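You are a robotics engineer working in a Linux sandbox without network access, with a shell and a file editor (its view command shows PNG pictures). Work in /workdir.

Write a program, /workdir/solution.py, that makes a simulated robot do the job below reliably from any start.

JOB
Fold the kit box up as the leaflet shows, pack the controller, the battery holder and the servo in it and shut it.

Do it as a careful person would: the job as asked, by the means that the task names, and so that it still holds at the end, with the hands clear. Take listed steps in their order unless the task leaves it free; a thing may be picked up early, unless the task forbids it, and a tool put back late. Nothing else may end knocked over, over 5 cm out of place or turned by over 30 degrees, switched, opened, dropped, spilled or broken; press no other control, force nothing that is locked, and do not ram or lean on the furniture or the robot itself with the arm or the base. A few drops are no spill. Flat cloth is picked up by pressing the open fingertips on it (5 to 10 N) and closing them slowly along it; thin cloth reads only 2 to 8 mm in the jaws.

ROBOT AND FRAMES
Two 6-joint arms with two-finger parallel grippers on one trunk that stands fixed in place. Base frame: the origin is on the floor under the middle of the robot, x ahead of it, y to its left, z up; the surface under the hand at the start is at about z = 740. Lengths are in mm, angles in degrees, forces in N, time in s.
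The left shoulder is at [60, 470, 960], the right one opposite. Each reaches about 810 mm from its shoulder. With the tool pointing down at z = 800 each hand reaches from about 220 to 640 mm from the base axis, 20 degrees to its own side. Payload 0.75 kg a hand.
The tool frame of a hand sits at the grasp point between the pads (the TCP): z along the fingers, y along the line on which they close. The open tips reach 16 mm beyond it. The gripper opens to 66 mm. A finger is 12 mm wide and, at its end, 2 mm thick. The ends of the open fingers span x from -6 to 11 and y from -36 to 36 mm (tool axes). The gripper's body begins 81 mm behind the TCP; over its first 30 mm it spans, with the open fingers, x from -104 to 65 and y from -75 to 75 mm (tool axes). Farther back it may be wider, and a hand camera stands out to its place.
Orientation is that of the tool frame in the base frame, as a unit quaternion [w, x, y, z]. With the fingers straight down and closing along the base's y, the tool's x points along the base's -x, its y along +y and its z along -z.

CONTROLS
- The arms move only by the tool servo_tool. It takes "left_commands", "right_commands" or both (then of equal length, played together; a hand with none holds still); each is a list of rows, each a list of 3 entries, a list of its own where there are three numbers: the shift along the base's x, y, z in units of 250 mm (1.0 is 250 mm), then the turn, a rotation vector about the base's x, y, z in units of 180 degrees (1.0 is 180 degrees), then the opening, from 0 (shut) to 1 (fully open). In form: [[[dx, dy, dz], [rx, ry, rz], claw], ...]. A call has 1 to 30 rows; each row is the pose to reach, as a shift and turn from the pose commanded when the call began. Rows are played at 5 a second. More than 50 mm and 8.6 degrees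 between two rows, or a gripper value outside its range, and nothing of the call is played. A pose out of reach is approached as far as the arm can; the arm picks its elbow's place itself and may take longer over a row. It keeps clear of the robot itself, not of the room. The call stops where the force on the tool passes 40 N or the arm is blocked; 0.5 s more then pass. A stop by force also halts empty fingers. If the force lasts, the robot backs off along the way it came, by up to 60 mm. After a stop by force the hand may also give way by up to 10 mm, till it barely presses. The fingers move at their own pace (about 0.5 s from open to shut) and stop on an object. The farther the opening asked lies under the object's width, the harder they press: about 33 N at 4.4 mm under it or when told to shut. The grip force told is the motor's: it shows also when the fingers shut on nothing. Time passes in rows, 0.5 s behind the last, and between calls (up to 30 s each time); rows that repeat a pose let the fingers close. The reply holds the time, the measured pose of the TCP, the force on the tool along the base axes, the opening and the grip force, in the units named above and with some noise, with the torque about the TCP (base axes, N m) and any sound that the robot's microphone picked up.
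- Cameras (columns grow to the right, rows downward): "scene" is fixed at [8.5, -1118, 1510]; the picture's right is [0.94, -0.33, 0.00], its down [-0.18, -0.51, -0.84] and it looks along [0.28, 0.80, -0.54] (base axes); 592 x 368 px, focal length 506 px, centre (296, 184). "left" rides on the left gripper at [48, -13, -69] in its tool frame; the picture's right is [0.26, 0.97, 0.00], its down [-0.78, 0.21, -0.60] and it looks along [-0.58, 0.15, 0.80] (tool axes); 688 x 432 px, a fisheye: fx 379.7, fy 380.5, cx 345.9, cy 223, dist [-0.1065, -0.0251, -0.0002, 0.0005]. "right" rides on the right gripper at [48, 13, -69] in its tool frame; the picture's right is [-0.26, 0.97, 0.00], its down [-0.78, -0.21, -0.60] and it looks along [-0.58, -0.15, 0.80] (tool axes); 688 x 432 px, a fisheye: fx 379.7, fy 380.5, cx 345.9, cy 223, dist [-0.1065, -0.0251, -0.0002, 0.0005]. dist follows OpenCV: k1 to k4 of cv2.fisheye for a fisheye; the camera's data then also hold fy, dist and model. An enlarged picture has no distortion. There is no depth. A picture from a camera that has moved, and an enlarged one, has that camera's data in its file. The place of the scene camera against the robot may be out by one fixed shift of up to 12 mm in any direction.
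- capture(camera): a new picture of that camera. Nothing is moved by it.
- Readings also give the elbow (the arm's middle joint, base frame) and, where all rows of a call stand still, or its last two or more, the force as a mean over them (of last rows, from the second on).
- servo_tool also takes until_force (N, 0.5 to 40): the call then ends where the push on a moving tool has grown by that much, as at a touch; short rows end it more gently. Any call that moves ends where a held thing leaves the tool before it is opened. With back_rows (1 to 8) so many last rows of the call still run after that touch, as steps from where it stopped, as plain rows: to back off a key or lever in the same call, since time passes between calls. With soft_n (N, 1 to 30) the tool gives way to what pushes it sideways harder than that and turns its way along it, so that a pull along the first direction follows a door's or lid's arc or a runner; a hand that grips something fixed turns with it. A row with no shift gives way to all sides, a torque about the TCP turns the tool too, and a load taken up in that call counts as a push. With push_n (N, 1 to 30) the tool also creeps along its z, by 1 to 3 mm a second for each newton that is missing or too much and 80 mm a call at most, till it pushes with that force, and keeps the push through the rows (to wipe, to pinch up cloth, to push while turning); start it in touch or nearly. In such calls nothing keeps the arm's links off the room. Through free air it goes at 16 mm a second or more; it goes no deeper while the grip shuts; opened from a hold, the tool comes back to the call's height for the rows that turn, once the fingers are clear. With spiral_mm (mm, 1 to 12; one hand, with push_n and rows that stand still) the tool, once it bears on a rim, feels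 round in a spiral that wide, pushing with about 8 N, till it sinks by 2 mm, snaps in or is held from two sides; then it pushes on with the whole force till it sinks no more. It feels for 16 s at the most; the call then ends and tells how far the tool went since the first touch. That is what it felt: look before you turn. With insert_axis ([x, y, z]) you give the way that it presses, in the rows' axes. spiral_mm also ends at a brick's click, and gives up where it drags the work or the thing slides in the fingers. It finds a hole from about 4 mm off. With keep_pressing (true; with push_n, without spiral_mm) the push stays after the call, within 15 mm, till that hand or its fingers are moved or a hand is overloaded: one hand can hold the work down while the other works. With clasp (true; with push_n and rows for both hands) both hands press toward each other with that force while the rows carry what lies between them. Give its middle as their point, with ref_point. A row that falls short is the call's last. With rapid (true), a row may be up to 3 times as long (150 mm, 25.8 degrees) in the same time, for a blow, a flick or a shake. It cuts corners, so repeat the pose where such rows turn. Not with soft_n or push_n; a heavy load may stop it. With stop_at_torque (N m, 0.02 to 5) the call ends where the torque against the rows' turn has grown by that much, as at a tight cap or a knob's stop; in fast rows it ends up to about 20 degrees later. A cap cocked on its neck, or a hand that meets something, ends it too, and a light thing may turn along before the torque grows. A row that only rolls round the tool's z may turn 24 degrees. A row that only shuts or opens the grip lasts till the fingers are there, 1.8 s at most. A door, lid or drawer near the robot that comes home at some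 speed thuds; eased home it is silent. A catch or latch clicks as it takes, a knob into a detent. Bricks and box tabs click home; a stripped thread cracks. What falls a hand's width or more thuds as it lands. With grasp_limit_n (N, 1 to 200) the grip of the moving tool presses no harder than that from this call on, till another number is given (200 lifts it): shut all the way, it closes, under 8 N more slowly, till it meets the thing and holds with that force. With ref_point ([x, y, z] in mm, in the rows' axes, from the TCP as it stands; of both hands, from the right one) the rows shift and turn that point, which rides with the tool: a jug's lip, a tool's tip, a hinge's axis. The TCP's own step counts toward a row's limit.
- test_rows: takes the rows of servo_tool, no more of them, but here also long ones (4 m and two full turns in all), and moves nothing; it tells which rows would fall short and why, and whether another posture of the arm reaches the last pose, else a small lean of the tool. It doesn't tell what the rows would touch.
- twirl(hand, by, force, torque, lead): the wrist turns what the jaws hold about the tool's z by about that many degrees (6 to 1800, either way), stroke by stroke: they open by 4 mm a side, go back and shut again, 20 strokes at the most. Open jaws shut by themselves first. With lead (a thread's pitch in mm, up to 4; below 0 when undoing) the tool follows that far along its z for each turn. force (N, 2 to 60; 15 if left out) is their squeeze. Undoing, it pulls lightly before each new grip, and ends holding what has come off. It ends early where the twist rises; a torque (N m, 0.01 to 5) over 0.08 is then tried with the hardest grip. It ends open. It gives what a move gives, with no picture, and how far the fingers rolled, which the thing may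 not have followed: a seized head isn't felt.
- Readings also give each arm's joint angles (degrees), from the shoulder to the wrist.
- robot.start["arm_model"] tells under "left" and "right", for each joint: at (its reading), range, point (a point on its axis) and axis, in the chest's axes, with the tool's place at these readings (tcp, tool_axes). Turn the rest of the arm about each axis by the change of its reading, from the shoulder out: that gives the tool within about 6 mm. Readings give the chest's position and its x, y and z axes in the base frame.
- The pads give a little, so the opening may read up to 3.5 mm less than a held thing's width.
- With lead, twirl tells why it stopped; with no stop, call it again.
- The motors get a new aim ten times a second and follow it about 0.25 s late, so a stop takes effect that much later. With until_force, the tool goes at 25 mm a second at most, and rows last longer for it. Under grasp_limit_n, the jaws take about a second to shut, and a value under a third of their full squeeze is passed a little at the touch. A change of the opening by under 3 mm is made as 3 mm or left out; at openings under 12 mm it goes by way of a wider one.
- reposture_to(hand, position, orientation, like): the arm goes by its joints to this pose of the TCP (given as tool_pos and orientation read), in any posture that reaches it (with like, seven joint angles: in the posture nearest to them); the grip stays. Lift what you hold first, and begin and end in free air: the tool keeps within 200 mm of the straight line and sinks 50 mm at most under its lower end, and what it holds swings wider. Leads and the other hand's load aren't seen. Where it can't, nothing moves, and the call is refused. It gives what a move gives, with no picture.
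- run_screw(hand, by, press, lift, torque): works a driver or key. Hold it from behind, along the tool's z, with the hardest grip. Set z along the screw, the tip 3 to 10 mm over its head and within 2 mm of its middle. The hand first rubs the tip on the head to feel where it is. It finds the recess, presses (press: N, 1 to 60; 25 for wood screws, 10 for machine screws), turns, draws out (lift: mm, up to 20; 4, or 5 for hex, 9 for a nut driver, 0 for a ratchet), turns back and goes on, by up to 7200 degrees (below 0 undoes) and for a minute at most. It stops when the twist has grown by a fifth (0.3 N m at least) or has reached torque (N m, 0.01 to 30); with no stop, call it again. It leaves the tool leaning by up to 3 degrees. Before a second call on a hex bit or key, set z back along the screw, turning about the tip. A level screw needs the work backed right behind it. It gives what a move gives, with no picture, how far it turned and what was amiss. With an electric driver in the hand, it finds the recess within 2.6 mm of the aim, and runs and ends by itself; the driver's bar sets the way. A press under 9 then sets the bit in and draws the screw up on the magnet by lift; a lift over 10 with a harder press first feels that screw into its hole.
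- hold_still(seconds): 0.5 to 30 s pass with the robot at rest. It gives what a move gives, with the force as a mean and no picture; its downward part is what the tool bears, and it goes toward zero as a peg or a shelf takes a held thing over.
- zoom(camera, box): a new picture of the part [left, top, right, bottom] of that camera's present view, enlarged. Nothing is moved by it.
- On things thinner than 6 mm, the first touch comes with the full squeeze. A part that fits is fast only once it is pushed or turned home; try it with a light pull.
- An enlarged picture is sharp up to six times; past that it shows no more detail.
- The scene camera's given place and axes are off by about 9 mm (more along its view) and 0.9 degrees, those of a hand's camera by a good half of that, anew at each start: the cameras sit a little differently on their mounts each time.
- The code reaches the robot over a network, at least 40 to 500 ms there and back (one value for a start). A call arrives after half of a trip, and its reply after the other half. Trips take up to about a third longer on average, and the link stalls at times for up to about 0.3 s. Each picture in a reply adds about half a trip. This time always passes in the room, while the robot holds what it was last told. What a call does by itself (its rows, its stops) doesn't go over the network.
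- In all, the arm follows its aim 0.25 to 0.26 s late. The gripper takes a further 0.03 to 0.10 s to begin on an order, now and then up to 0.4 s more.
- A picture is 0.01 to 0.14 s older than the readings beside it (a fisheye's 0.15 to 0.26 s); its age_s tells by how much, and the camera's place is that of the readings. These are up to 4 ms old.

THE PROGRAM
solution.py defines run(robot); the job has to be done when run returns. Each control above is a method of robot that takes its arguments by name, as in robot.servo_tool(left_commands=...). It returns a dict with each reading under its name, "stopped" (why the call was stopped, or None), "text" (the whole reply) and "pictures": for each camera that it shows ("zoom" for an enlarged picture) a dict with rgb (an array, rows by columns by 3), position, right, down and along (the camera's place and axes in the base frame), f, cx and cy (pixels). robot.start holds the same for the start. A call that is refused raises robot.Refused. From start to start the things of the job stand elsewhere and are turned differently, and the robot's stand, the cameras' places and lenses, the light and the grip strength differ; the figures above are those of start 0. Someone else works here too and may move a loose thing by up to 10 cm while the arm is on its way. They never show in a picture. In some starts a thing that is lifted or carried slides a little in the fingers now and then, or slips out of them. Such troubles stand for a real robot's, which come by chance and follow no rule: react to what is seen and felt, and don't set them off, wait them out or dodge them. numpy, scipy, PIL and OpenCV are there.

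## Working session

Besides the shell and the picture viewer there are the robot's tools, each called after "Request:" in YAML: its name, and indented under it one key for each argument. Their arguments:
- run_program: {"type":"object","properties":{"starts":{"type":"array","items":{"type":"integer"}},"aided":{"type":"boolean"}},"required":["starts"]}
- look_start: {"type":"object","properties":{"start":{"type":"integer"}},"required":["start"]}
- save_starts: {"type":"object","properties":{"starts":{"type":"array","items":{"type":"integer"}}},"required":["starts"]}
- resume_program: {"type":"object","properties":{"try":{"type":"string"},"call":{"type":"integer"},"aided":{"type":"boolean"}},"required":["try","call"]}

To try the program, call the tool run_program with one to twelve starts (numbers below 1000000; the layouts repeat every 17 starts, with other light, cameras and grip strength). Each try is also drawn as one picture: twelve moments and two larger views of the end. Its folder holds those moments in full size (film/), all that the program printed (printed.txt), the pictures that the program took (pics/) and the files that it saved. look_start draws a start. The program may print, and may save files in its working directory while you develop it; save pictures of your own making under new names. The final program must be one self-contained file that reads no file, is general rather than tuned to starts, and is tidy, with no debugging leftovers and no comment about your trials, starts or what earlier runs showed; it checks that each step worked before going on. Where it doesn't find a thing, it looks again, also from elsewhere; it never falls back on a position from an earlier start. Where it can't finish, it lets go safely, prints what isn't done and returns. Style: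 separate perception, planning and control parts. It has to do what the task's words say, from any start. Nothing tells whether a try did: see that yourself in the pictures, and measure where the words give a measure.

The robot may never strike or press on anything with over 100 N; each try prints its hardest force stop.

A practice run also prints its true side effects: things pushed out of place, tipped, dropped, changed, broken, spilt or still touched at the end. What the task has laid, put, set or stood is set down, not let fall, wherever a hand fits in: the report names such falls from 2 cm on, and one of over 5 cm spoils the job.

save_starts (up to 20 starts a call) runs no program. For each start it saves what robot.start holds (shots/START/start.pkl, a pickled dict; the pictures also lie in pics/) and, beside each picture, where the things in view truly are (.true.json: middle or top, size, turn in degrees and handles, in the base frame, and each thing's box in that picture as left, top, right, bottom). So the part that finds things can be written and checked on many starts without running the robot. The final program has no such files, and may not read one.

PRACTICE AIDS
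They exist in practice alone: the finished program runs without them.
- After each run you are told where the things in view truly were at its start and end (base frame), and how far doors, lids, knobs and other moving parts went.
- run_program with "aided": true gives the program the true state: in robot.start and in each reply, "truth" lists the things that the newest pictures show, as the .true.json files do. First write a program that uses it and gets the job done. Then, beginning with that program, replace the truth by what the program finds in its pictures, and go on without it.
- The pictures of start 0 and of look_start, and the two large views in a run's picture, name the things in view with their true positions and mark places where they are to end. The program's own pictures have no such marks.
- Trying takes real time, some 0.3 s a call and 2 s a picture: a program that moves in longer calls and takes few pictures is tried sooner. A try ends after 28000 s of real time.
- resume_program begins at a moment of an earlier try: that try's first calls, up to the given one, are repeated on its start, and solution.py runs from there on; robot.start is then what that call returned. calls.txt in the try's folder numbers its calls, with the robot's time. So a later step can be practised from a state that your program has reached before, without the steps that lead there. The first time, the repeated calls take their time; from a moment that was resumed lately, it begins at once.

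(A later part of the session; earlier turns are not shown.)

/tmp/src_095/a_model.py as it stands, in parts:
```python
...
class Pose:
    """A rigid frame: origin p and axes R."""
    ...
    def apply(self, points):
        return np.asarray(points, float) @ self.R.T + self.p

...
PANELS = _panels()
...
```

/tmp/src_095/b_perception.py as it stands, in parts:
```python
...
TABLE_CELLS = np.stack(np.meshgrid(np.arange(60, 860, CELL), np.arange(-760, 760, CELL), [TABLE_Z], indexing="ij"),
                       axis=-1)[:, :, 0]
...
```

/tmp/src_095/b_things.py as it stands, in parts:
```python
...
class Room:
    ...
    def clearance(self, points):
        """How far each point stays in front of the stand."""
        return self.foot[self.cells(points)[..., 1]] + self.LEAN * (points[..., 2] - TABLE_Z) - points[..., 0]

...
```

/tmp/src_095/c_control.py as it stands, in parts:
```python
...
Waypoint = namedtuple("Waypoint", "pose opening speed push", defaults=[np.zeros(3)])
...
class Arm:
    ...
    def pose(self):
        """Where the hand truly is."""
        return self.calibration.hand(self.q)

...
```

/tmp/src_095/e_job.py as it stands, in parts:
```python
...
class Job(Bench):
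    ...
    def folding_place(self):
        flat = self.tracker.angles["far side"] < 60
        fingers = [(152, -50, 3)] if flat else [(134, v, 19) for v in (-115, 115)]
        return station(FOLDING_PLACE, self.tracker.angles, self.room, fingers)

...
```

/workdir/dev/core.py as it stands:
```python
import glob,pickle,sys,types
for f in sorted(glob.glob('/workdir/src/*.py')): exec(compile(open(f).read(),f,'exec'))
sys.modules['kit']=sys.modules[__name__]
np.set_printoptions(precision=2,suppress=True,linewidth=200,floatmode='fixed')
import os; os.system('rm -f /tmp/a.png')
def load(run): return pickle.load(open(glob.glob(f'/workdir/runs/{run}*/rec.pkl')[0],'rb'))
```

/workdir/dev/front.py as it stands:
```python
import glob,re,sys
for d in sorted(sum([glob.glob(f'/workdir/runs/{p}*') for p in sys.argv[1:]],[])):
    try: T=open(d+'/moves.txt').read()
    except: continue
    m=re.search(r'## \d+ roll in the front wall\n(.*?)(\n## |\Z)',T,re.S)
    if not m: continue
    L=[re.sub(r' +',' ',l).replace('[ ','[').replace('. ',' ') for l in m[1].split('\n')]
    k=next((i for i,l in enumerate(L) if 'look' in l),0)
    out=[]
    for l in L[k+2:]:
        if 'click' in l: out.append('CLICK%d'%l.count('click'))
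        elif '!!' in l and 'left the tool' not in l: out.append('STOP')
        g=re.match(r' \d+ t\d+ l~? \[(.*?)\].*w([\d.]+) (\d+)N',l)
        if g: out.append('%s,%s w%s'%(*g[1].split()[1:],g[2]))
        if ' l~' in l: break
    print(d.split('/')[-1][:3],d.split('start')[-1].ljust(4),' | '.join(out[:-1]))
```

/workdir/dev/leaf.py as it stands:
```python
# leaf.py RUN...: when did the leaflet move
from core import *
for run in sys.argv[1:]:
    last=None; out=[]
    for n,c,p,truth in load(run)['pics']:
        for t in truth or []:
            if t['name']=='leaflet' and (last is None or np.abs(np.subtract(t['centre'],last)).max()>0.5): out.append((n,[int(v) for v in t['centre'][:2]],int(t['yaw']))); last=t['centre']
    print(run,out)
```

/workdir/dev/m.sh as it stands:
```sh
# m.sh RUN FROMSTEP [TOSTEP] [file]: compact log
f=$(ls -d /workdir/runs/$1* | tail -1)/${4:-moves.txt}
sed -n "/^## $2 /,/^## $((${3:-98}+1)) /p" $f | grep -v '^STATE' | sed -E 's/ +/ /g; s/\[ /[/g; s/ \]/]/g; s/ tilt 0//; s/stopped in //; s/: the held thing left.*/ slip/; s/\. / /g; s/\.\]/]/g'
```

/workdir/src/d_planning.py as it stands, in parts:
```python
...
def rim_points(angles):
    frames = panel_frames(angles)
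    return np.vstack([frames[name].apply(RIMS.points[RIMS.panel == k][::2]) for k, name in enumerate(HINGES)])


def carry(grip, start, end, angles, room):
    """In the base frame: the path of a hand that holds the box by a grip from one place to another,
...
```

Request:
run_program:
  starts: [211,212,213,214,215,216,217,223]
  aided: true

```text
start 211: the program ran to its end; ended at 542 s after 202 calls; force stops 1, the hardest at 40 N; side effects: none; picture: runs/096_start211/film.png
truly, at the start (base frame, mm): kit box middle [351.0, -104.0, 741.0], turned 157.0 degrees; controller middle [344.0, 179.0, 750.0], turned 138.0 degrees; kit box inside top [351.0, -106.0, 743.0], turned 157.0 degrees; battery holder middle [517.0, 268.0, 750.0], turned -95.0 degrees; servo middle [356.0, 290.0, 750.0], turned -73.0 degrees; kit box front wall middle [396.0, -1.0, 741.0], turned to -0.0 degrees (shut 90.0, open 0.0); kit box right side middle [244.0, -58.0, 741.0], turned to 0.0 degrees (shut 90.0, open 0.0); kit box back wall middle [307.0, -207.0, 741.0], turned to -0.0 degrees (shut 90.0, open 0.0); kit box wall top middle [407.0, 26.0, 741.0], turned to -0.0 degrees (shut 90.0, open 0.0); kit box left side middle [459.0, -151.0, 741.0], turned to 0.0 degrees (shut 90.0, open 0.0); kit box right front ear middle [289.0, 46.0, 741.0], turned to -0.0 degrees (shut 90.0, open 0.0); kit box inner wall middle [419.0, 52.0, 741.0], turned to -0.0 degrees (shut 90.0, open 0.0); kit box left front ear middle [503.0, -47.0, 741.0], turned to -0.0 degrees (shut 90.0, open 0.0); kit box right back ear middle [200.0, -160.0, 741.0], turned to 0.0 degrees (shut 90.0, open 0.0); kit box left back ear middle [414.0, -253.0, 741.0], turned to 0.0 degrees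 (shut 90.0, open 0.0); leaflet middle [640.0, -37.0, 873.0], turned -81.0 degrees
truly, at the end (base frame, mm): kit box wall top middle [395.0, 56.0, 793.0], turned to 85.9 degrees (shut 90.0, open 0.0); kit box lid flap middle [394.0, 47.0, 775.0], turned to 88.2 degrees (shut 90.0, open 0.0); kit box inner wall middle [395.0, 52.0, 768.0], turned to 93.3 degrees (shut 90.0, open 0.0); kit box front wall middle [395.0, 59.0, 767.0], turned to 89.5 degrees (shut 90.0, open 0.0); kit box lid middle [384.0, -35.0, 794.0], turned to 91.3 degrees (shut 90.0, open 0.0); kit box right lid wing middle [299.0, -20.0, 775.0], turned to 92.5 degrees (shut 90.0, open 0.0); kit box right side middle [294.0, -16.0, 767.0], turned to 89.2 degrees (shut 90.0, open 0.0); kit box left side middle [475.0, -38.0, 767.0], turned to 91.3 degrees (shut 90.0, open 0.0); kit box back wall middle [374.0, -114.0, 767.0], turned to 87.4 degrees (shut 90.0, open 0.0); leaflet middle [640.0, -37.0, 873.0], turned -81.0 degrees
truly, parts that move: kit box front wall turns from 90 (shut) to 0 (open) degrees: -0 at the start, -0.1 to 90.5 on the way, 89.5 at the end; kit box right side turns from 90 (shut) to 0 (open) degrees: 0 at the start, -0.1 to 148.7 on the way, 89.2 at the end; kit box back wall turns from 90 (shut) to 0 (open) degrees: -0 at the start, -0.7 to 87.4 on the way, 87.4 at the end; kit box wall top turns from 90 (shut) to 0 (open) degrees: -0 at the start, -0 to 96.2 on the way, 85.9 at the end; kit box left side turns from 90 (shut) to 0 (open) degrees: 0 at the start, -0.1 to 159 on the way, 91.3 at the end; kit box right front ear turns from 90 (shut) to 0 (open) degrees: -0 at the start, -36.2 to 146.6 on the way, 89.6 at the end; kit box inner wall turns from 90 (shut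) to 0 (open) degrees: -0 at the start, -0 to 104 on the way, 93.3 at the end; kit box left front ear turns from 90 (shut) to 0 (open) degrees: -0 at the start, -72.3 to 150.2 on the way, 89.6 at the end
Could not pack the controller: the left hand has shut on 0 mm, not on 50 mm.

start 212: the program ran to its end; ended at 489 s after 209 calls; force stops 0; side effects: none; picture: runs/096_start212/film.png
truly, at the start (base frame, mm): kit box middle [362.0, -173.0, 741.0], turned 147.0 degrees; controller middle [447.0, 92.0, 750.0], turned 21.0 degrees; kit box inside top [361.0, -174.0, 743.0], turned 147.0 degrees; battery holder middle [294.0, 80.0, 750.0], turned -84.0 degrees; servo middle [460.0, 180.0, 750.0], turned -112.0 degrees; kit box right side middle [263.0, -110.0, 741.0], turned to 0.0 degrees (shut 90.0, open 0.0); kit box right front ear middle [324.0, -15.0, 741.0], turned to -0.0 degrees (shut 90.0, open 0.0); kit box front wall middle [422.0, -78.0, 741.0], turned to -0.0 degrees (shut 90.0, open 0.0); kit box wall top middle [438.0, -54.0, 741.0], turned to -0.0 degrees (shut 90.0, open 0.0); kit box inner wall middle [453.0, -30.0, 741.0], turned to -0.0 degrees (shut 90.0, open 0.0); kit box right back ear middle [203.0, -204.0, 741.0], turned to 0.0 degrees (shut 90.0, open 0.0); kit box back wall middle [301.0, -267.0, 741.0], turned to -0.0 degrees (shut 90.0, open 0.0); kit box left side middle [460.0, -236.0, 741.0], turned to 0.0 degrees (shut 90.0, open 0.0); kit box left front ear middle [521.0, -141.0, 741.0], turned to -0.0 degrees (shut 90.0, open 0.0); kit box left back ear middle [400.0, -330.0, 741.0], turned to 0.0 degrees (shut 90.0, open 0.0); kit box right lid wing middle [152.0, -303.0, 741.0], turned to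 0.0 degrees (shut 90.0, open 0.0)
truly, at the end (base frame, mm): kit box wall top middle [391.0, 48.0, 793.0], turned to 86.9 degrees (shut 90.0, open 0.0); kit box lid flap middle [390.0, 40.0, 773.0], turned to 87.6 degrees (shut 90.0, open 0.0); kit box inner wall middle [391.0, 45.0, 768.0], turned to 92.3 degrees (shut 90.0, open 0.0); kit box front wall middle [392.0, 52.0, 767.0], turned to 89.5 degrees (shut 90.0, open 0.0); kit box lid middle [378.0, -41.0, 793.0], turned to 92.0 degrees (shut 90.0, open 0.0); kit box right lid wing middle [294.0, -26.0, 773.0], turned to 92.8 degrees (shut 90.0, open 0.0); kit box right side middle [289.0, -21.0, 767.0], turned to 90.5 degrees (shut 90.0, open 0.0); kit box left side middle [469.0, -47.0, 767.0], turned to 91.3 degrees (shut 90.0, open 0.0); kit box back wall middle [367.0, -121.0, 767.0], turned to 87.6 degrees (shut 90.0, open 0.0); leaflet middle [647.0, -317.0, 873.0], turned -92.0 degrees
truly, parts that move: kit box right side turns from 90 (shut) to 0 (open) degrees: 0 at the start, -0.3 to 153.7 on the way, 90.5 at the end; kit box right front ear turns from 90 (shut) to 0 (open) degrees: -0 at the start, -55.1 to 149.5 on the way, 89.6 at the end; kit box front wall turns from 90 (shut) to 0 (open) degrees: -0 at the start, -0.1 to 90.5 on the way, 89.5 at the end; kit box wall top turns from 90 (shut) to 0 (open) degrees: -0 at the start, -0 to 97.1 on the way, 86.9 at the end; kit box inner wall turns from 90 (shut) to 0 (open) degrees: -0 at the start, -0 to 103.4 on the way, 92.3 at the end; kit box right back ear turns from 90 (shut) to 0 (open) degrees: 0 at the start, -55.1 to 155.7 on the way, 90.6 at the end; kit box back wall turns from 90 (shut) to 0 (open) degrees: -0 at the start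, -0.6 to 87.6 on the way, 87.6 at the end; kit box left side turns from 90 (shut) to 0 (open) degrees: 0 at the start, 0 to 158.8 on the way, 91.3 at the end
Could not get the controller out of the way: stopped in row 7 (left hand): the held thing left the tool; the commanded pose is now the measured one.

start 213: the program ran to its end; ended at 488 s after 198 calls; force stops 0; side effects: none; picture: runs/096_start213/film.png
truly, at the start (base frame, mm): kit box middle [403.0, -67.0, 741.0], turned 149.0 degrees; controller middle [574.0, 138.0, 750.0], turned -57.0 degrees; kit box inside top [402.0, -69.0, 743.0], turned 149.0 degrees; battery holder middle [306.0, 254.0, 750.0], turned 123.0 degrees; servo middle [540.0, 282.0, 750.0], turned 123.0 degrees; kit box right side middle [302.0, -7.0, 741.0], turned to 0.0 degrees (shut 90.0, open 0.0); kit box back wall middle [345.0, -164.0, 741.0], turned to -0.0 degrees (shut 90.0, open 0.0); kit box right back ear middle [245.0, -103.0, 741.0], turned to 0.0 degrees (shut 90.0, open 0.0); kit box front wall middle [460.0, 29.0, 741.0], turned to -0.0 degrees (shut 90.0, open 0.0); kit box right front ear middle [360.0, 89.0, 741.0], turned to -0.0 degrees (shut 90.0, open 0.0); kit box wall top middle [475.0, 54.0, 741.0], turned to -0.0 degrees (shut 90.0, open 0.0); kit box left side middle [503.0, -127.0, 741.0], turned to 0.0 degrees (shut 90.0, open 0.0); kit box inner wall middle [490.0, 78.0, 741.0], turned to -0.0 degrees (shut 90.0, open 0.0); kit box left back ear middle [446.0, -223.0, 741.0], turned to 0.0 degrees (shut 90.0, open 0.0); kit box left front ear middle [561.0, -31.0, 741.0], turned to -0.0 degrees (shut 90.0, open 0.0); kit box lid middle [290.0, -255.0, 741.0],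 turned to -0.0 degrees (shut 90.0, open 0.0)
truly, at the end (base frame, mm): kit box wall top middle [396.0, 58.0, 793.0], turned to 89.0 degrees (shut 90.0, open 0.0); kit box lid flap middle [395.0, 50.0, 773.0], turned to 87.7 degrees (shut 90.0, open 0.0); kit box front wall middle [396.0, 61.0, 767.0], turned to 89.4 degrees (shut 90.0, open 0.0); kit box lid middle [385.0, -32.0, 793.0], turned to 91.9 degrees (shut 90.0, open 0.0); kit box right lid wing middle [300.0, -18.0, 773.0], turned to 92.2 degrees (shut 90.0, open 0.0); kit box right side middle [295.0, -14.0, 767.0], turned to 89.9 degrees (shut 90.0, open 0.0); kit box left side middle [476.0, -36.0, 767.0], turned to 91.3 degrees (shut 90.0, open 0.0); kit box back wall middle [375.0, -112.0, 767.0], turned to 87.5 degrees (shut 90.0, open 0.0); leaflet middle [785.0, -214.0, 873.0], turned -90.0 degrees
truly, parts that move: kit box right side turns from 90 (shut) to 0 (open) degrees: 0 at the start, -0.2 to 151.2 on the way, 89.9 at the end; kit box back wall turns from 90 (shut) to 0 (open) degrees: -0 at the start, -0.5 to 87.5 on the way, 87.5 at the end; kit box right back ear turns from 90 (shut) to 0 (open) degrees: 0 at the start, -46 to 154.8 on the way, 90.1 at the end; kit box front wall turns from 90 (shut) to 0 (open) degrees: -0 at the start, -0.1 to 90.5 on the way, 89.4 at the end; kit box right front ear turns from 90 (shut) to 0 (open) degrees: -0 at the start, -46 to 148 on the way, 89.6 at the end; kit box wall top turns from 90 (shut) to 0 (open) degrees: -0 at the start, -0 to 97.9 on the way, 89 at the end; kit box left side turns from 90 (shut) to 0 (open) degrees: 0 at the start, 0 to 157.7 on the way, 91.3 at the end; kit box inner wall turns from 90 (shut) to 0 (open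) degrees: -0 at the start, -0 to 102.9 on the way, 90.2 at the end
Could not raise one side: it has slipped out of the fingers.

start 214: the program ran to its end; ended at 649 s after 278 calls; force stops 1, the hardest at 40 N; side effects: none; picture: runs/096_start214/film.png
truly, at the start (base frame, mm): kit box middle [354.0, 13.0, 741.0], turned 163.0 degrees; controller middle [519.0, 284.0, 750.0], turned -27.0 degrees; kit box inside top [353.0, 12.0, 743.0], turned 163.0 degrees; battery holder middle [499.0, 377.0, 750.0], turned 13.0 degrees; servo middle [282.0, 243.0, 750.0], turned -48.0 degrees; kit box right side middle [241.0, 47.0, 741.0], turned to 0.0 degrees (shut 90.0, open 0.0); kit box right back ear middle [209.0, -60.0, 741.0], turned to 0.0 degrees (shut 90.0, open 0.0); kit box back wall middle [321.0, -94.0, 741.0], turned to -0.0 degrees (shut 90.0, open 0.0); kit box right front ear middle [274.0, 155.0, 741.0], turned to -0.0 degrees (shut 90.0, open 0.0); kit box front wall middle [386.0, 121.0, 741.0], turned to -0.0 degrees (shut 90.0, open 0.0); kit box wall top middle [394.0, 148.0, 741.0], turned to -0.0 degrees (shut 90.0, open 0.0); kit box left side middle [466.0, -21.0, 741.0], turned to 0.0 degrees (shut 90.0, open 0.0); kit box inner wall middle [402.0, 176.0, 741.0], turned to -0.0 degrees (shut 90.0, open 0.0); kit box left back ear middle [434.0, -128.0, 741.0], turned to 0.0 degrees (shut 90.0, open 0.0); kit box left front ear middle [498.0, 87.0, 741.0], turned to -0.0 degrees (shut 90.0, open 0.0); kit box right lid wing middle [187.0, -169.0, 741.0], turned to 0.0 degrees (shut 90.0, open 0.0)
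truly, at the end (base frame, mm): kit box wall top middle [393.0, 57.0, 793.0], turned to 86.3 degrees (shut 90.0, open 0.0); kit box lid flap middle [392.0, 49.0, 773.0], turned to 87.6 degrees (shut 90.0, open 0.0); kit box inner wall middle [392.0, 53.0, 768.0], turned to 92.9 degrees (shut 90.0, open 0.0); kit box front wall middle [393.0, 60.0, 767.0], turned to 89.5 degrees (shut 90.0, open 0.0); kit box lid middle [382.0, -33.0, 793.0], turned to 92.0 degrees (shut 90.0, open 0.0); kit box right lid wing middle [297.0, -20.0, 773.0], turned to 92.5 degrees (shut 90.0, open 0.0); kit box right side middle [292.0, -16.0, 767.0], turned to 90.0 degrees (shut 90.0, open 0.0); kit box left lid wing middle [468.0, -40.0, 773.0], turned to 92.8 degrees (shut 90.0, open 0.0); kit box left side middle [473.0, -37.0, 767.0], turned to 91.2 degrees (shut 90.0, open 0.0); kit box back wall middle [373.0, -113.0, 767.0], turned to 87.5 degrees (shut 90.0, open 0.0); leaflet middle [666.0, -9.0, 873.0], turned -93.0 degrees
truly, parts that move: kit box right side turns from 90 (shut) to 0 (open) degrees: 0 at the start, -0.1 to 153.4 on the way, 90 at the end; kit box right back ear turns from 90 (shut) to 0 (open) degrees: 0 at the start, -53.8 to 152.3 on the way, 88.2 at the end; kit box back wall turns from 90 (shut) to 0 (open) degrees: -0 at the start, -0.1 to 87.5 on the way, 87.5 at the end; kit box right front ear turns from 90 (shut) to 0 (open) degrees: -0 at the start, -53.8 to 149.4 on the way, 89.6 at the end; kit box front wall turns from 90 (shut) to 0 (open) degrees: -0 at the start, -0.1 to 90.5 on the way, 89.5 at the end; kit box wall top turns from 90 (shut) to 0 (open) degrees: -0 at the start, -0 to 98 on the way, 86.3 at the end; kit box left side turns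 from 90 (shut) to 0 (open) degrees: 0 at the start, -0.1 to 158.6 on the way, 91.2 at the end; kit box inner wall turns from 90 (shut) to 0 (open) degrees: -0 at the start, -0 to 109.5 on the way, 92.9 at the end
Could not get the servo out of the way: stopped in row 4 (left hand): the held thing left the tool; the commanded pose is now the measured one.
Could not get the servo out of the way: the left hand has shut on 0 mm, not on 40 mm.
Could not get the servo out of the way: it is not where it was.
Could not raise one side: it lies flat again.
Could not raise one side: the fingers get no hold of the ear.
Could not roll in the front wall: stopped in row 10 (left hand): the force on the tool passed its limit at 40 N (the readings are from after the stop); the commanded pose is now the measured one.

start 215: the program ran to its end; ended at 492 s after 207 calls; force stops 1, the hardest at 40 N; side effects: none; picture: runs/096_start215/film.png
truly, at the start (base frame, mm): kit box middle [368.0, -283.0, 741.0], turned 158.0 degrees; controller middle [323.0, 151.0, 750.0], turned -121.0 degrees; kit box inside top [367.0, -285.0, 743.0], turned 158.0 degrees; battery holder middle [472.0, 67.0, 750.0], turned 7.0 degrees; servo middle [306.0, -27.0, 750.0], turned -60.0 degrees; kit box right front ear middle [302.0, -135.0, 741.0], turned to -0.0 degrees (shut 90.0, open 0.0); kit box inner wall middle [432.0, -126.0, 741.0], turned to -0.0 degrees (shut 90.0, open 0.0); kit box left side middle [476.0, -328.0, 741.0], turned to 0.0 degrees (shut 90.0, open 0.0); kit box left back ear middle [434.0, -431.0, 741.0], turned to 0.0 degrees (shut 90.0, open 0.0); kit box wall top middle [421.0, -153.0, 741.0], turned to -0.0 degrees (shut 90.0, open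 0.0); kit box back wall middle [325.0, -387.0, 741.0], turned to -0.0 degrees (shut 90.0, open 0.0); kit box front wall middle [410.0, -179.0, 741.0], turned to -0.0 degrees (shut 90.0, open 0.0); kit box left front ear middle [519.0, -223.0, 741.0], turned to -0.0 degrees (shut 90.0, open 0.0); leaflet middle [672.0, -215.0, 873.0], turned -73.0 degrees; kit box left lid wing middle [383.0, -530.0, 741.0], turned to 0.0 degrees (shut 90.0, open 0.0); kit box lid middle [285.0, -486.0, 741.0], turned to 0.0 degrees (shut 90.0, open 0.0)
truly, at the end (base frame, mm): kit box wall top middle [390.0, 58.0, 793.0], turned to 87.3 degrees (shut 90.0, open 0.0); kit box lid flap middle [389.0, 49.0, 772.0], turned to 87.5 degrees (shut 90.0, open 0.0); kit box inner wall middle [389.0, 54.0, 768.0], turned to 91.9 degrees (shut 90.0, open 0.0); kit box front wall middle [390.0, 61.0, 767.0], turned to 89.4 degrees (shut 90.0, open 0.0); kit box lid middle [378.0, -32.0, 793.0], turned to 92.2 degrees (shut 90.0, open 0.0); kit box right lid wing middle [293.0, -18.0, 773.0], turned to 92.6 degrees (shut 90.0, open 0.0); kit box right side middle [288.0, -14.0, 767.0], turned to 90.0 degrees (shut 90.0, open 0.0); kit box left lid wing middle [464.0, -40.0, 773.0], turned to 92.8 degrees (shut 90.0, open 0.0); kit box left side middle [469.0, -37.0, 767.0], turned to 91.1 degrees (shut 90.0, open 0.0); kit box back wall middle [368.0, -112.0, 767.0], turned to 87.5 degrees (shut 90.0, open 0.0); leaflet middle [681.0, -213.0, 873.0], turned -75.0 degrees
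truly, parts that move: kit box right front ear turns from 90 (shut) to 0 (open) degrees: -0 at the start, -48.8 to 147.9 on the way, 89.6 at the end; kit box inner wall turns from 90 (shut) to 0 (open) degrees: -0 at the start, -0 to 103.1 on the way, 91.9 at the end; kit box left side turns from 90 (shut) to 0 (open) degrees: 0 at the start, -0.2 to 158.5 on the way, 91.1 at the end; kit box left back ear turns from 90 (shut) to 0 (open) degrees: 0 at the start, -66.8 to 155.5 on the way, 90.4 at the end; kit box wall top turns from 90 (shut) to 0 (open) degrees: -0 at the start, -0 to 97.9 on the way, 87.3 at the end; kit box back wall turns from 90 (shut) to 0 (open) degrees: -0 at the start, -0.7 to 87.5 on the way, 87.5 at the end; kit box front wall turns from 90 (shut) to 0 (open) degrees: -0 at the start, -0 to 90.5 on the way, 89.4 at the end; kit box left front ear turns from 90 (shut) to 0 (open) degrees: -0 at the start, -70.5 to 151.3 on the way, 89.6 at the end

start 216: the program ran to its end; ended at 536 s after 210 calls; force stops 1, the hardest at 40 N; side effects: none; picture: runs/096_start216/film.png
truly, at the start (base frame, mm): kit box middle [299.0, -87.0, 741.0], turned 175.0 degrees; controller middle [420.0, 188.0, 750.0], turned -179.0 degrees; kit box inside top [299.0, -88.0, 743.0], turned 175.0 degrees; battery holder middle [296.0, 191.0, 750.0], turned 136.0 degrees; servo middle [334.0, 306.0, 750.0], turned 135.0 degrees; kit box left side middle [416.0, -97.0, 741.0], turned to 0.0 degrees (shut 90.0, open 0.0); kit box front wall middle [310.0, 25.0, 741.0], turned to -0.0 degrees (shut 90.0, open 0.0); kit box left front ear middle [426.0, 15.0, 741.0], turned to -0.0 degrees (shut 90.0, open 0.0); kit box wall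 top middle [312.0, 54.0, 741.0], turned to -0.0 degrees (shut 90.0, open 0.0); kit box back wall middle [289.0, -198.0, 741.0], turned to -0.0 degrees (shut 90.0, open 0.0); kit box left back ear middle [406.0, -209.0, 741.0], turned to 0.0 degrees (shut 90.0, open 0.0); kit box inner wall middle [315.0, 82.0, 741.0], turned to -0.0 degrees (shut 90.0, open 0.0); kit box right side middle [183.0, -76.0, 741.0], turned to 0.0 degrees (shut 90.0, open 0.0); kit box right front ear middle [193.0, 36.0, 741.0], turned to -0.0 degrees (shut 90.0, open 0.0); kit box right back ear middle [173.0, -187.0, 741.0], turned to 0.0 degrees (shut 90.0, open 0.0); kit box lid middle [279.0, -305.0, 741.0], turned to 0.0 degrees (shut 90.0, open 0.0)
truly, at the end (base frame, mm): kit box wall top middle [385.0, 54.0, 793.0], turned to 86.8 degrees (shut 90.0, open 0.0); kit box lid flap middle [384.0, 46.0, 769.0], turned to 86.4 degrees (shut 90.0, open 0.0); kit box inner wall middle [384.0, 50.0, 768.0], turned to 92.4 degrees (shut 90.0, open 0.0); kit box front wall middle [385.0, 57.0, 767.0], turned to 89.5 degrees (shut 90.0, open 0.0); kit box lid middle [374.0, -36.0, 791.0], turned to 93.3 degrees (shut 90.0, open 0.0); kit box right lid wing middle [289.0, -23.0, 771.0], turned to 92.7 degrees (shut 90.0, open 0.0); kit box right side middle [284.0, -18.0, 767.0], turned to 89.5 degrees (shut 90.0, open 0.0); kit box left side middle [465.0, -40.0, 767.0], turned to 91.3 degrees (shut 90.0, open 0.0); kit box back wall middle [364.0, -116.0, 767.0], turned to 87.6 degrees (shut 90.0, open 0.0); leaflet middle [665.0, -189.0, 873.0], turned -103.0 degrees
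truly, parts that move: kit box left side turns from 90 (shut) to 0 (open) degrees: 0 at the start, -0.2 to 158.6 on the way, 91.3 at the end; kit box front wall turns from 90 (shut) to 0 (open) degrees: -0 at the start, -0.1 to 90.5 on the way, 89.5 at the end; kit box left front ear turns from 90 (shut) to 0 (open) degrees: -0 at the start, -71 to 148.9 on the way, 89.6 at the end; kit box wall top turns from 90 (shut) to 0 (open) degrees: -0 at the start, -0 to 97.7 on the way, 86.8 at the end; kit box back wall turns from 90 (shut) to 0 (open) degrees: -0 at the start, -0.9 to 87.6 on the way, 87.6 at the end; kit box left back ear turns from 90 (shut) to 0 (open) degrees: 0 at the start, -67.1 to 154.6 on the way, 89.9 at the end; kit box inner wall turns from 90 (shut) to 0 (open) degrees: -0 at the start, -0 to 109.2 on the way, 92.4 at the end; kit box right side turns from 90 (shut) to 0 (open) degrees: 0 at the start, 0 to 149.2 on the way, 89.5 at the end
Could not raise the other side: it lies flat again.

start 217: the program ran to its end; ended at 573 s after 232 calls; force stops 2, the hardest at 49 N; side effects: none; picture: runs/096_start217/film.png
truly, at the start (base frame, mm): kit box middle [450.0, -150.0, 741.0], turned -172.0 degrees; controller middle [568.0, 126.0, 750.0], turned -56.0 degrees; kit box inside top [450.0, -152.0, 743.0], turned -172.0 degrees; battery holder middle [332.0, 142.0, 750.0], turned 161.0 degrees; servo middle [419.0, 123.0, 750.0], turned 102.0 degrees; kit box right side middle [334.0, -167.0, 741.0], turned to 0.0 degrees (shut 90.0, open 0.0); kit box right back ear middle [350.0, -277.0, 741.0], turned to 0.0 degrees (shut 90.0, open 0.0); kit box back wall middle [466.0, -261.0, 741.0], turned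 to -0.0 degrees (shut 90.0, open 0.0); kit box right front ear middle [318.0, -55.0, 741.0], turned to -0.0 degrees (shut 90.0, open 0.0); kit box front wall middle [434.0, -39.0, 741.0], turned to -0.0 degrees (shut 90.0, open 0.0); kit box wall top middle [429.0, -10.0, 741.0], turned to -0.0 degrees (shut 90.0, open 0.0); kit box left side middle [566.0, -133.0, 741.0], turned to 0.0 degrees (shut 90.0, open 0.0); kit box inner wall middle [425.0, 18.0, 741.0], turned to -0.0 degrees (shut 90.0, open 0.0); kit box right lid wing middle [376.0, -385.0, 741.0], turned to 0.0 degrees (shut 90.0, open 0.0); kit box left back ear middle [581.0, -244.0, 741.0], turned to 0.0 degrees (shut 90.0, open 0.0); kit box lid middle [481.0, -367.0, 741.0], turned to 0.0 degrees (shut 90.0, open 0.0)
truly, at the end (base frame, mm): kit box wall top middle [385.0, 54.0, 793.0], turned to 87.0 degrees (shut 90.0, open 0.0); kit box lid flap middle [384.0, 46.0, 775.0], turned to 88.3 degrees (shut 90.0, open 0.0); kit box inner wall middle [384.0, 50.0, 768.0], turned to 92.2 degrees (shut 90.0, open 0.0); kit box front wall middle [385.0, 57.0, 767.0], turned to 89.4 degrees (shut 90.0, open 0.0); kit box lid middle [374.0, -36.0, 794.0], turned to 91.2 degrees (shut 90.0, open 0.0); kit box right lid wing middle [289.0, -23.0, 775.0], turned to 92.5 degrees (shut 90.0, open 0.0); kit box right side middle [284.0, -19.0, 767.0], turned to 90.1 degrees (shut 90.0, open 0.0); kit box left side middle [465.0, -40.0, 767.0], turned to 91.2 degrees (shut 90.0, open 0.0); kit box back wall middle [365.0, -116.0, 767.0], turned to 87.4 degrees (shut 90.0, open 0.0); leaflet middle [759.0, -44.0, 873.0], turned -97.0 degrees
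truly, parts that move: kit box right side turns from 90 (shut) to 0 (open) degrees: 0 at the start, -0.1 to 153.2 on the way, 90.1 at the end; kit box right back ear turns from 90 (shut) to 0 (open) degrees: 0 at the start, -53.1 to 151.6 on the way, 88.2 at the end; kit box back wall turns from 90 (shut) to 0 (open) degrees: -0 at the start, -0.4 to 87.4 on the way, 87.4 at the end; kit box right front ear turns from 90 (shut) to 0 (open) degrees: -0 at the start, -53.1 to 148.4 on the way, 89.6 at the end; kit box front wall turns from 90 (shut) to 0 (open) degrees: -0 at the start, -0.1 to 90.5 on the way, 89.4 at the end; kit box wall top turns from 90 (shut) to 0 (open) degrees: -0 at the start, -0 to 97.6 on the way, 87 at the end; kit box left side turns from 90 (shut) to 0 (open) degrees: 0 at the start, 0 to 158 on the way, 91.2 at the end; kit box inner wall turns from 90 (shut) to 0 (open) degrees: -0 at the start, -0 to 101.7 on the way, 92.2 at the end
Could not raise one side: stopped in row 2 (right hand): the force on the tool passed its limit at 49 N (the readings are from after the stop); the commanded pose is now the measured one.
Could not raise one side: it lies flat again.
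Could not roll in the front wall: stopped in row 8 (left hand): the force on the tool passed its limit at 40 N (the readings are from after the stop); the commanded pose is now the measured one.

start 223: the program ran to its end; ended at 469 s after 183 calls; force stops 0; side effects: none; picture: runs/096_start223/film.png
truly, at the start (base frame, mm): kit box middle [347.0, 2.0, 741.0], turned 149.0 degrees; controller middle [461.0, 247.0, 750.0], turned -81.0 degrees; kit box inside top [346.0, 1.0, 743.0], turned 149.0 degrees; battery holder middle [335.0, 374.0, 750.0], turned 77.0 degrees; servo middle [294.0, 249.0, 750.0], turned -82.0 degrees; kit box right side middle [247.0, 63.0, 741.0], turned to 0.0 degrees (shut 90.0, open 0.0); kit box right back ear middle [189.0, -32.0, 741.0], turned to 0.0 degrees (shut 90.0, open 0.0); kit box back wall middle [288.0, -94.0, 741.0], turned to -0.0 degrees (shut 90.0, open 0.0); kit box right front ear middle [306.0, 159.0, 741.0], turned to -0.0 degrees (shut 90.0, open 0.0); kit box front wall middle [405.0, 98.0, 741.0], turned to -0.0 degrees (shut 90.0, open 0.0); kit box wall top middle [420.0, 123.0, 741.0], turned to -0.0 degrees (shut 90.0, open 0.0); kit box left side middle [447.0, -59.0, 741.0], turned to 0.0 degrees (shut 90.0, open 0.0); kit box inner wall middle [435.0, 147.0, 741.0], turned to -0.0 degrees (shut 90.0, open 0.0); kit box left back ear middle [388.0, -154.0, 741.0], turned to 0.0 degrees (shut 90.0, open 0.0); kit box right lid wing middle [139.0, -132.0, 741.0], turned to 0.0 degrees (shut 90.0, open 0.0); kit box lid middle [232.0, -185.0, 741.0], turned to 0.0 degrees (shut 90.0, open 0.0)
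truly, at the end (base frame, mm): kit box wall top middle [392.0, 51.0, 792.0], turned to 90.8 degrees (shut 90.0, open 0.0); kit box lid flap middle [391.0, 43.0, 773.0], turned to 87.7 degrees (shut 90.0, open 0.0); kit box inner wall middle [391.0, 48.0, 767.0], turned to 88.4 degrees (shut 90.0, open 0.0); kit box front wall middle [392.0, 55.0, 767.0], turned to 89.4 degrees (shut 90.0, open 0.0); kit box lid middle [380.0, -38.0, 793.0], turned to 91.9 degrees (shut 90.0, open 0.0); kit box right lid wing middle [295.0, -23.0, 773.0], turned to 92.6 degrees (shut 90.0, open 0.0); kit box right side middle [290.0, -19.0, 767.0], turned to 90.1 degrees (shut 90.0, open 0.0); kit box left lid wing middle [466.0, -46.0, 773.0], turned to 92.7 degrees (shut 90.0, open 0.0); kit box left side middle [471.0, -44.0, 767.0], turned to 90.9 degrees (shut 90.0, open 0.0); kit box back wall middle [369.0, -118.0, 767.0], turned to 87.5 degrees (shut 90.0, open 0.0); leaflet middle [685.0, -46.0, 873.0], turned -86.0 degrees
truly, parts that move: kit box right side turns from 90 (shut) to 0 (open) degrees: 0 at the start, 0 to 153.5 on the way, 90.1 at the end; kit box right back ear turns from 90 (shut) to 0 (open) degrees: 0 at the start, -54.1 to 155.9 on the way, 90.2 at the end; kit box back wall turns from 90 (shut) to 0 (open) degrees: -0 at the start, -0.4 to 90.5 on the way, 87.5 at the end; kit box right front ear turns from 90 (shut) to 0 (open) degrees: -0 at the start, -54.1 to 147.9 on the way, 89.6 at the end; kit box front wall turns from 90 (shut) to 0 (open) degrees: -0 at the start, -0.1 to 90.5 on the way, 89.4 at the end; kit box wall top turns from 90 (shut) to 0 (open) degrees: -0 at the start, -0 to 97 on the way, 90.8 at the end; kit box left side turns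 from 90 (shut) to 0 (open) degrees: 0 at the start, -0.3 to 158.9 on the way, 90.9 at the end; kit box inner wall turns from 90 (shut) to 0 (open) degrees: -0 at the start, -0 to 101.8 on the way, 88.4 at the end
```

```bash
cd /workdir; for s in 211 214 215 216 217; do echo "== $s"; sh dev/m.sh 096_start$s 0 | awk '/^##/{step=$0} {b[NR]=$0} /passed its limit/{print step; print b[NR-2]; print b[NR-1]; print substr($0,1,80); n=3; next} n>0{print; n--}' | cut -c1-120; done; cd dev; python3 leaf.py 096_start215
```

```text
== 211
## 5 raise the other side
 38 t89 r~ [-117 -98 41] e [2.8 1 1.1] F [1 2 7] w61.6 0N
[39] look r ok 130 0.77 [382.5 -67 1.9] T389,-70,2 
 !! 40 row 17 (right hand): the force on the tool passed its limit at 40 N (the 
 40 t94 r [-118 -100 3] e [0 0 0] F [-3 -3 4] w39.5 2N
 41 t95 r [-121 -102 5] e [-1.3 -3 -4.7] F [7 9 -9] w61.9 0N
 42 t97 r~ [-119 -101 36] e [0.6 -1.6 -2.7] F [3 2 7] w61.9 0N
== 214
## 10 roll in the front wall
 151 t354 l [-48 79 71] e [-0.2 -1 -0.5] F [-1 2 -9] w35.9 0N
 152 t357 l~ [-1 201 69] e [-0.9 0.7 0.6] F [3 -3 6] w44.9 0N
 !! 153 row 10 (left hand): the force on the tool passed its limit at 40 N (the 
 153 t360 l [7 196 47] e [0 0 0] F [6 -3 2] w44.9 0N
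 154 t362 l [0 207 50] e [-3.7 2.3 -9.8] F [13 -8 -10] w64.9 0N
 154 t362 r [0 -44 13] e [-0.1 -1.4 -5.7] F [9 10 -11] w0.0 16N
== 215
## 5 raise the other side
 50 t103 l~ [4 173 86] e [1.2 -2.3 -0.3] F [11 -10 -5] w65.9 0N
[51] look r ok 149 0.82 [390.2 -60.2 -1.9] T390,-57,-2 
 !! 52 row 16 (right hand): the force on the tool passed its limit at 40 N (the 
 52 t107 r [-117 -99 2] e [0 0 0] F [-2 -3 2] w44.0 23N
 53 t108 r [-120 -99 6] e [-0.1 -0.2 -2.8] F [0 0 -10] w62.2 0N
 54 t110 r~ [-121 -103 37] e [-1 -3.7 -3] F [1 2 6] w62.2 0N
== 216
## 4 raise one side
 31 t55 l~ [74 209 84] e [-2.9 1.4 -1.9] F [14 -8 -5] w66.0 0N
[32] look r ok 115 0.86 [303.8 -84.8 -5.5] T299,-87,-5 
 !! 33 row 17 (right hand): the force on the tool passed its limit at 40 N (the 
 33 t60 r [117 -98 2] e [0 0 0] F [-1 -1 1] w44.7 10N
 34 t62 r [120 -99 7] e [-0.4 0.1 -3] F [-2 -1 -9] w62.2 0N
 35 t64 r~ [119 -100 35] e [-1.5 -0.8 -5.6] F [1 1 6] w62.2 0N
== 217
## 4 raise one side
[39] look r ok 151 0.82 [454.1 -149.1 8] T450,-150,8 
 40 t72 r [-117 -98 1] e [2.7 0.7 2.1] F [2 0 24] w43.7 9N
 !! 41 row 2 (right hand): the force on the tool passed its limit at 49 N (the r
 41 t74 r [-122 -98 2] e [0 0 0] F [-1 0 -1] w52.1 0N
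 42 t75 l [-19 276 98] e [0.5 -0.4 -2.6] F [10 -11 -6] w66.0 0N
 42 t75 r [-123 -99 14] e [-1.1 -1.3 -3.1] F [8 5 -9] w66.0 0N
## 10 roll in the front wall
 135 t336 r [3 -35 5] e [2.7 -0.3 -0.1] F [-3 -6 23] w0.0 23N
 136 t338 r [-3 -36 38] e [-2.6 -1.4 -5.6] F [7 7 -8] w0.0 24N
 !! 137 row 8 (left hand): the force on the tool passed its limit at 40 N (the r
 137 t340 l [0 85 14] e [0 0 0] F [1 -1 2] w8.4 22N
 138 t342 l [-3 85 23] e [-0.8 0.1 -5.6] F [16 -18 -7] w28.5 0N
 138 t342 r [-3 -44 47] e [0.4 -0.2 -4.9] F [8 9 -8] w0.0 23N
096_start215 [(1, [672, -215], -73), (42, [681, -213], -75)]
```

```bash
cd /workdir; sh dev/m.sh 096_start214 2 2 | grep "scan\|!!\|N$" | grep -v "~.* 0N$" | cut -c1-120 | head -24
```

```text
[14] scan batt[504 375 14]/499,377,13 serv[275 238 41]/282,243,42
 15 t22 l [-138 196 6] e [1.3 1.9 -0.1] F [3 -2 12] w39.1 22N
 !! 16 row 4 (left hand) slip
 16 t24 l~ [-81 239 43] e [0 0 0] F [0 0 -1] w0.0 16N
 17 t26 l [-84 240 56] e [-2.7 0.9 -1.8] F [0 -1 -9] w0.0 16N
 18 t27 l [-86 240 67] e [-1.7 -0 -4.6] F [-2 0 -11] w0.0 17N
 19 t28 l [-87 240 105] e [-2.1 0.6 -2.3] F [-1 0 -10] w0.0 16N
[24] scan batt[499 377 12]/499,377,13 cont[510 284 -27]/519,284,-27
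[26] scan batt[500 377 13]/499,377,13 cont[514 285 -27]/519,284,-27
[28] scan batt[503 376 13]/499,377,13 serv[275 233 44]/281,239,44
[30] scan batt[503 375 14]/499,377,13 serv[274 233 44]/281,239,44
 31 t46 l [-140 190 5] e [0.6 1.4 -0.5] F [3 -2 6] w0.0 17N
 32 t47 l [-141 191 19] e [-0.9 1 -1.4] F [-3 2 -10] w0.0 18N
 33 t48 l [-142 192 33] e [-1.1 0.8 -1.4] F [-3 1 -11] w0.0 17N
 34 t50 l [-141 193 72] e [0.6 1.1 -0.7] F [-2 1 -11] w0.0 17N
[47] scan batt[500 377 12]/499,377,13 serv[281 320 43]/290,326,43 cont[511 284 -27]/519,284,-27
```

```bash
cd /workdir; sh dev/m.sh 096_start214 10 10 | grep -v " r" | cut -c1-110 | sed -n '4,32p'; echo; sh dev/m.sh 096_start215 4 4 | cut -c1-110 | head -9; python3 dev/front.py 096_start21{1,2,3,4,5,6,7} 2>&1 | cut -c1-200 | tail -8
```

```text
 140 t328 l [1 155 26] e [0.9 -0.3 0.5] F [-14 9 6] w65.9 0N
 143 t336 l [1 115 91] e [0.7 -0.3 -2.3] F [17 -11 -6] w65.9 0N
 144 t337 l~ [3 199 69] e [2.8 -0.2 -0.4] F [15 -8 -8] w65.9 0N
[145] look l ok 55 0.51 [405.1 -58.5 -6.1] T408,-57,-6 front=39/38 back=7/8 ns=87/85
 146 t342 l~ [46 80 72] e [-1.8 -0.5 -0] F [4 -5 4] w36.3 0N
 147 t344 l [47 82 36] e [-1 1.3 -1.8] F [-10 12 7] w2.1 22N
 148 t347 l [49 81 69] e [0.8 0.9 -2] F [-3 2 -8] w36.1 0N
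 149 t349 l~ [-49 80 71] e [-0.6 0 -0.4] F [12 -18 -7] w36.1 0N
 150 t351 l [-47 82 37] e [0.7 1.8 -0.1] F [0 2 7] w2.3 22N
 151 t354 l [-48 79 71] e [-0.2 -1 -0.5] F [-1 2 -9] w35.9 0N
 152 t357 l~ [-1 201 69] e [-0.9 0.7 0.6] F [3 -3 6] w44.9 0N
 153 t360 l [7 196 47] e [0 0 0] F [6 -3 2] w44.9 0N
 154 t362 l [0 207 50] e [-3.7 2.3 -9.8] F [13 -8 -10] w64.9 0N
 155 t363 l [-4 218 53] e [-2.2 2.8 -9.2] F [13 -7 -9] w64.9 0N
 156 t365 l [-14 241 77] e [-2.8 1.3 -8.5] F [13 -7 -8] w64.9 0N
 157 t369 l~ [-60 168 162] e [-1.9 3.8 -7.6] F [-10 11 -1] w64.9 0N
[158] look l ok 202 0.74 [407.4 -60 -7.2] T410,-58,-7 front=45?/28 top=45?/3 inner=45?/4
[160] look l ok 248 0.83 [405.5 -60 -7.2] T410,-58,-7 front=8/28 top=25?/3 inner=13?/4
 161 t376 l~ [-1 233 153] e [-0.8 -1.2 -0.3] F [-17 10 -2] w64.9 0N
[162] look l ok 180 0.69 [405.5 -59.6 -7.2] T410,-58,-7 front=8/28 top=25?/3 inner=13?/4
 163 t379 l~ [-59 211 152] e [-1.1 -0.3 -1.2] F [17 -12 -1] w64.9 0N
[164] look l ok 174 0.73 [405.5 -59.5 -7.2] T410,-58,-7 front=8/28 top=26?/3 inner=13?/4
 165 t381 l~ [-84 155 153] e [-2.6 1.7 -0.3] F [-13 14 -2] w64.9 0N
[166] look l ok 151 0.81 [405.3 -59.2 -7.3] T410,-58,-7 front=10/28 top=23?/3 inner=12?/4
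 167 t384 l~ [-58 96 152] e [-0.8 0.5 -1.1] F [-17 19 -3] w64.9 0N
[168] look l ok 111 0.85 [404.9 -59.2 -7.2] T410,-58,-7 front=13/28 top=23?/3 inner=9?/4
 169 t387 l~ [-59 163 169] e [2 -0.7 -1.3] F [14 -13 -2] w64.9 0N
 170 t391 l~ [-90 57 70] e [1.4 1.8 -1.2] F [3 -3 5] w30.0 0N
 173 t403 l [-91 45 106] e [0.6 -0 0.9] F [-2 2 -9] w30.0 0N

## 4 raise one side
 36 t64 r~ [119 -99 38] e [-0.8 -0.2 -1] F [2 1 7] w62.9 0N
 36 t64 l~ [-120 386 85] e [-0.1 0.6 -0.8] F [15 -4 -4] w65.9 0N
[37] look r ok 115 0.77 [366.5 -286.9 -22] T368,-283,-22 
 !! 38 row 15 (right hand) slip
 39 t69 r [116 -99 0] e [-3.9 -0.4 1.1] F [-5 0 25] w44.4 20N
 40 t75 r [81 166 2] e [-0.9 -2.4 -2.7] F [-12 -19 2] w44.4 20N
 41 t80 r [123 -100 38] e [-0.4 -0.6 -1.9] F [-2 -1 -8] w57.7 0N
[42] look r ok 107 0.89 [391.8 -59.9 -1.1] T392,-56,-1 fs=19/19 fbe=1/-1
096 211  81,37 w2.1 | 79,69 w36.0
096 212  82,37 w2.3 | 80,72 w36.0
096 213  79,39 w2.5 | 78,71 w36.4
096 214  82,36 w2.1 | 81,69 w36.1
096 215  80,38 w3.0 | 78,74 w36.3
096 216  79,39 w2.2 | 79,72 w36.1
096 217  80,38 w2.5 | 78,71 w36.0
```

```bash
cd /workdir/dev; python3 leaf.py $(ls -d ../runs/074_* ../runs/079_* ../runs/081_* ../runs/089_* ../runs/096_* | xargs -n1 basename) | grep "), (" | cut -c1-200; cat room3.py | head -30; cat leaf.json | head -c 300
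```

```text
081_start109 [(6, [640, -38], -81), (26, [641, -37], -81)]
089_start147 [(1, [672, -215], -73), (82, [684, -207], -77)]
096_start215 [(1, [672, -215], -73), (42, [681, -213], -75)]
# room3.py RUN...: rebuild the room map from the pictures up to step 4
from core import *
import core,re
class Spy: pass
core.Spy=Spy
ims=[]
for run in sys.argv[1:]:
    d=glob.glob(f'/workdir/runs/{run}*')[0]; j=pickle.load(open(d+'/state_4.pkl','rb')); R=j.room=Room(); R.add_blank(j.tracker.box)
    for n,c,p,t in load(run)['pics']:
        if n<=j.robot.n and c in SIDES: pic=Picture(c,p); R.add(pic,j.calibrations[c].camera_of(pic))
    v=np.zeros((*R.table.shape,3),np.uint8); v[R.pale]=200; v[R.table]=(60,60,160)
    px=lambda o:np.int32(np.c_[(o[:,1]+760)/4+.5,(o[:,0]-60)/4+.5])
    for B,c in ((j.tracker.box,(0,255,0)),(on_table(j.folding_place()),(255,255,0))):
        for n,pa in PANELS.items(): cv2.polylines(v,[px(B.apply(pa.outline))],True,c,1)
    for p in px(np.c_[R.foot,TABLE_CELLS[0,:,1]]): cv2.circle(v,tuple(map(int,p)),0,(0,255,255),-1)
    print(run,j.folding_place()); ims.append(v[::-1,::-1][:,50:320])
ims+=[ims[0]*0]*(-len(ims)%4)
cv2.imwrite('/tmp/a.png',np.vstack([np.hstack(ims[i:i+4]) for i in range(0,len(ims),4)]))
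{"14":[700,-183,-81],"15":[685,-209,-79],"7":[637,-38,-81],"6":[648,-174,-87],"10":[666,-9,-93]}
```

```bash
cd /workdir/dev; cat > t.py <<'E'
from core import *
import core
class Spy: pass
core.Spy=Spy
ims=[]
for run in sys.argv[1:]:
    d=glob.glob(f'/workdir/runs/{run}*')[0]; j=pickle.load(open(d+'/state_4.pkl','rb')); R=j.room
    v=np.zeros((*R.table.shape,3),np.uint8); v[R.pale]=200; v[R.table]=(60,60,160); v=cv2.resize(v,None,fx=2.5,fy=2.5,interpolation=0)
    px=lambda o:np.int32(np.c_[(o[:,1]+760)/4+.5,(o[:,0]-60)/4+.5]*2.5)
    g=Waypoint(Pose(),0,1); path=carry(g,j.tracker.place,j.folding_place(),j.tracker.angles,R); rims=rim_points(j.tracker.angles)
    for k,w in enumerate(path):
        print(run[-3:],w.pose.p[:2].round(),round(R.clearance(w.pose.apply(rims)).min()),end='; ')
        if k%2==0 or k==len(path)-1:
          for n,pa in PANELS.items(): cv2.polylines(v,[px(w.pose.apply(pa.outline))],True,(40*k,255,0),1)
    print()
    for p in px(np.c_[R.foot,TABLE_CELLS[0,:,1]]): cv2.circle(v,tuple(map(int,p)),1,(0,255,255),-1)
    ims.append(v[::-1,::-1][:,300:900])
cv2.imwrite('/tmp/a.png',np.hstack(ims))
E
python3 t.py 096_start215 089_start147
```

```text
215 [ 367.00 -287.00] 27; 215 [ 371.00 -249.00] 16; 215 [ 365.00 -211.00] 14; 215 [ 369.00 -172.00] 14; 215 [ 378.00 -134.00] 14; 215 [387.00 -96.00] 14; 215 [392.00 -58.00] 11; 
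147 [ 366.00 -285.00] 36; 147 [ 371.00 -247.00] 21; 147 [ 367.00 -208.00] 14; 147 [ 372.00 -170.00] 14; 147 [ 383.00 -132.00] 14; 147 [391.00 -93.00] 14; 147 [396.00 -55.00] 12; 
```

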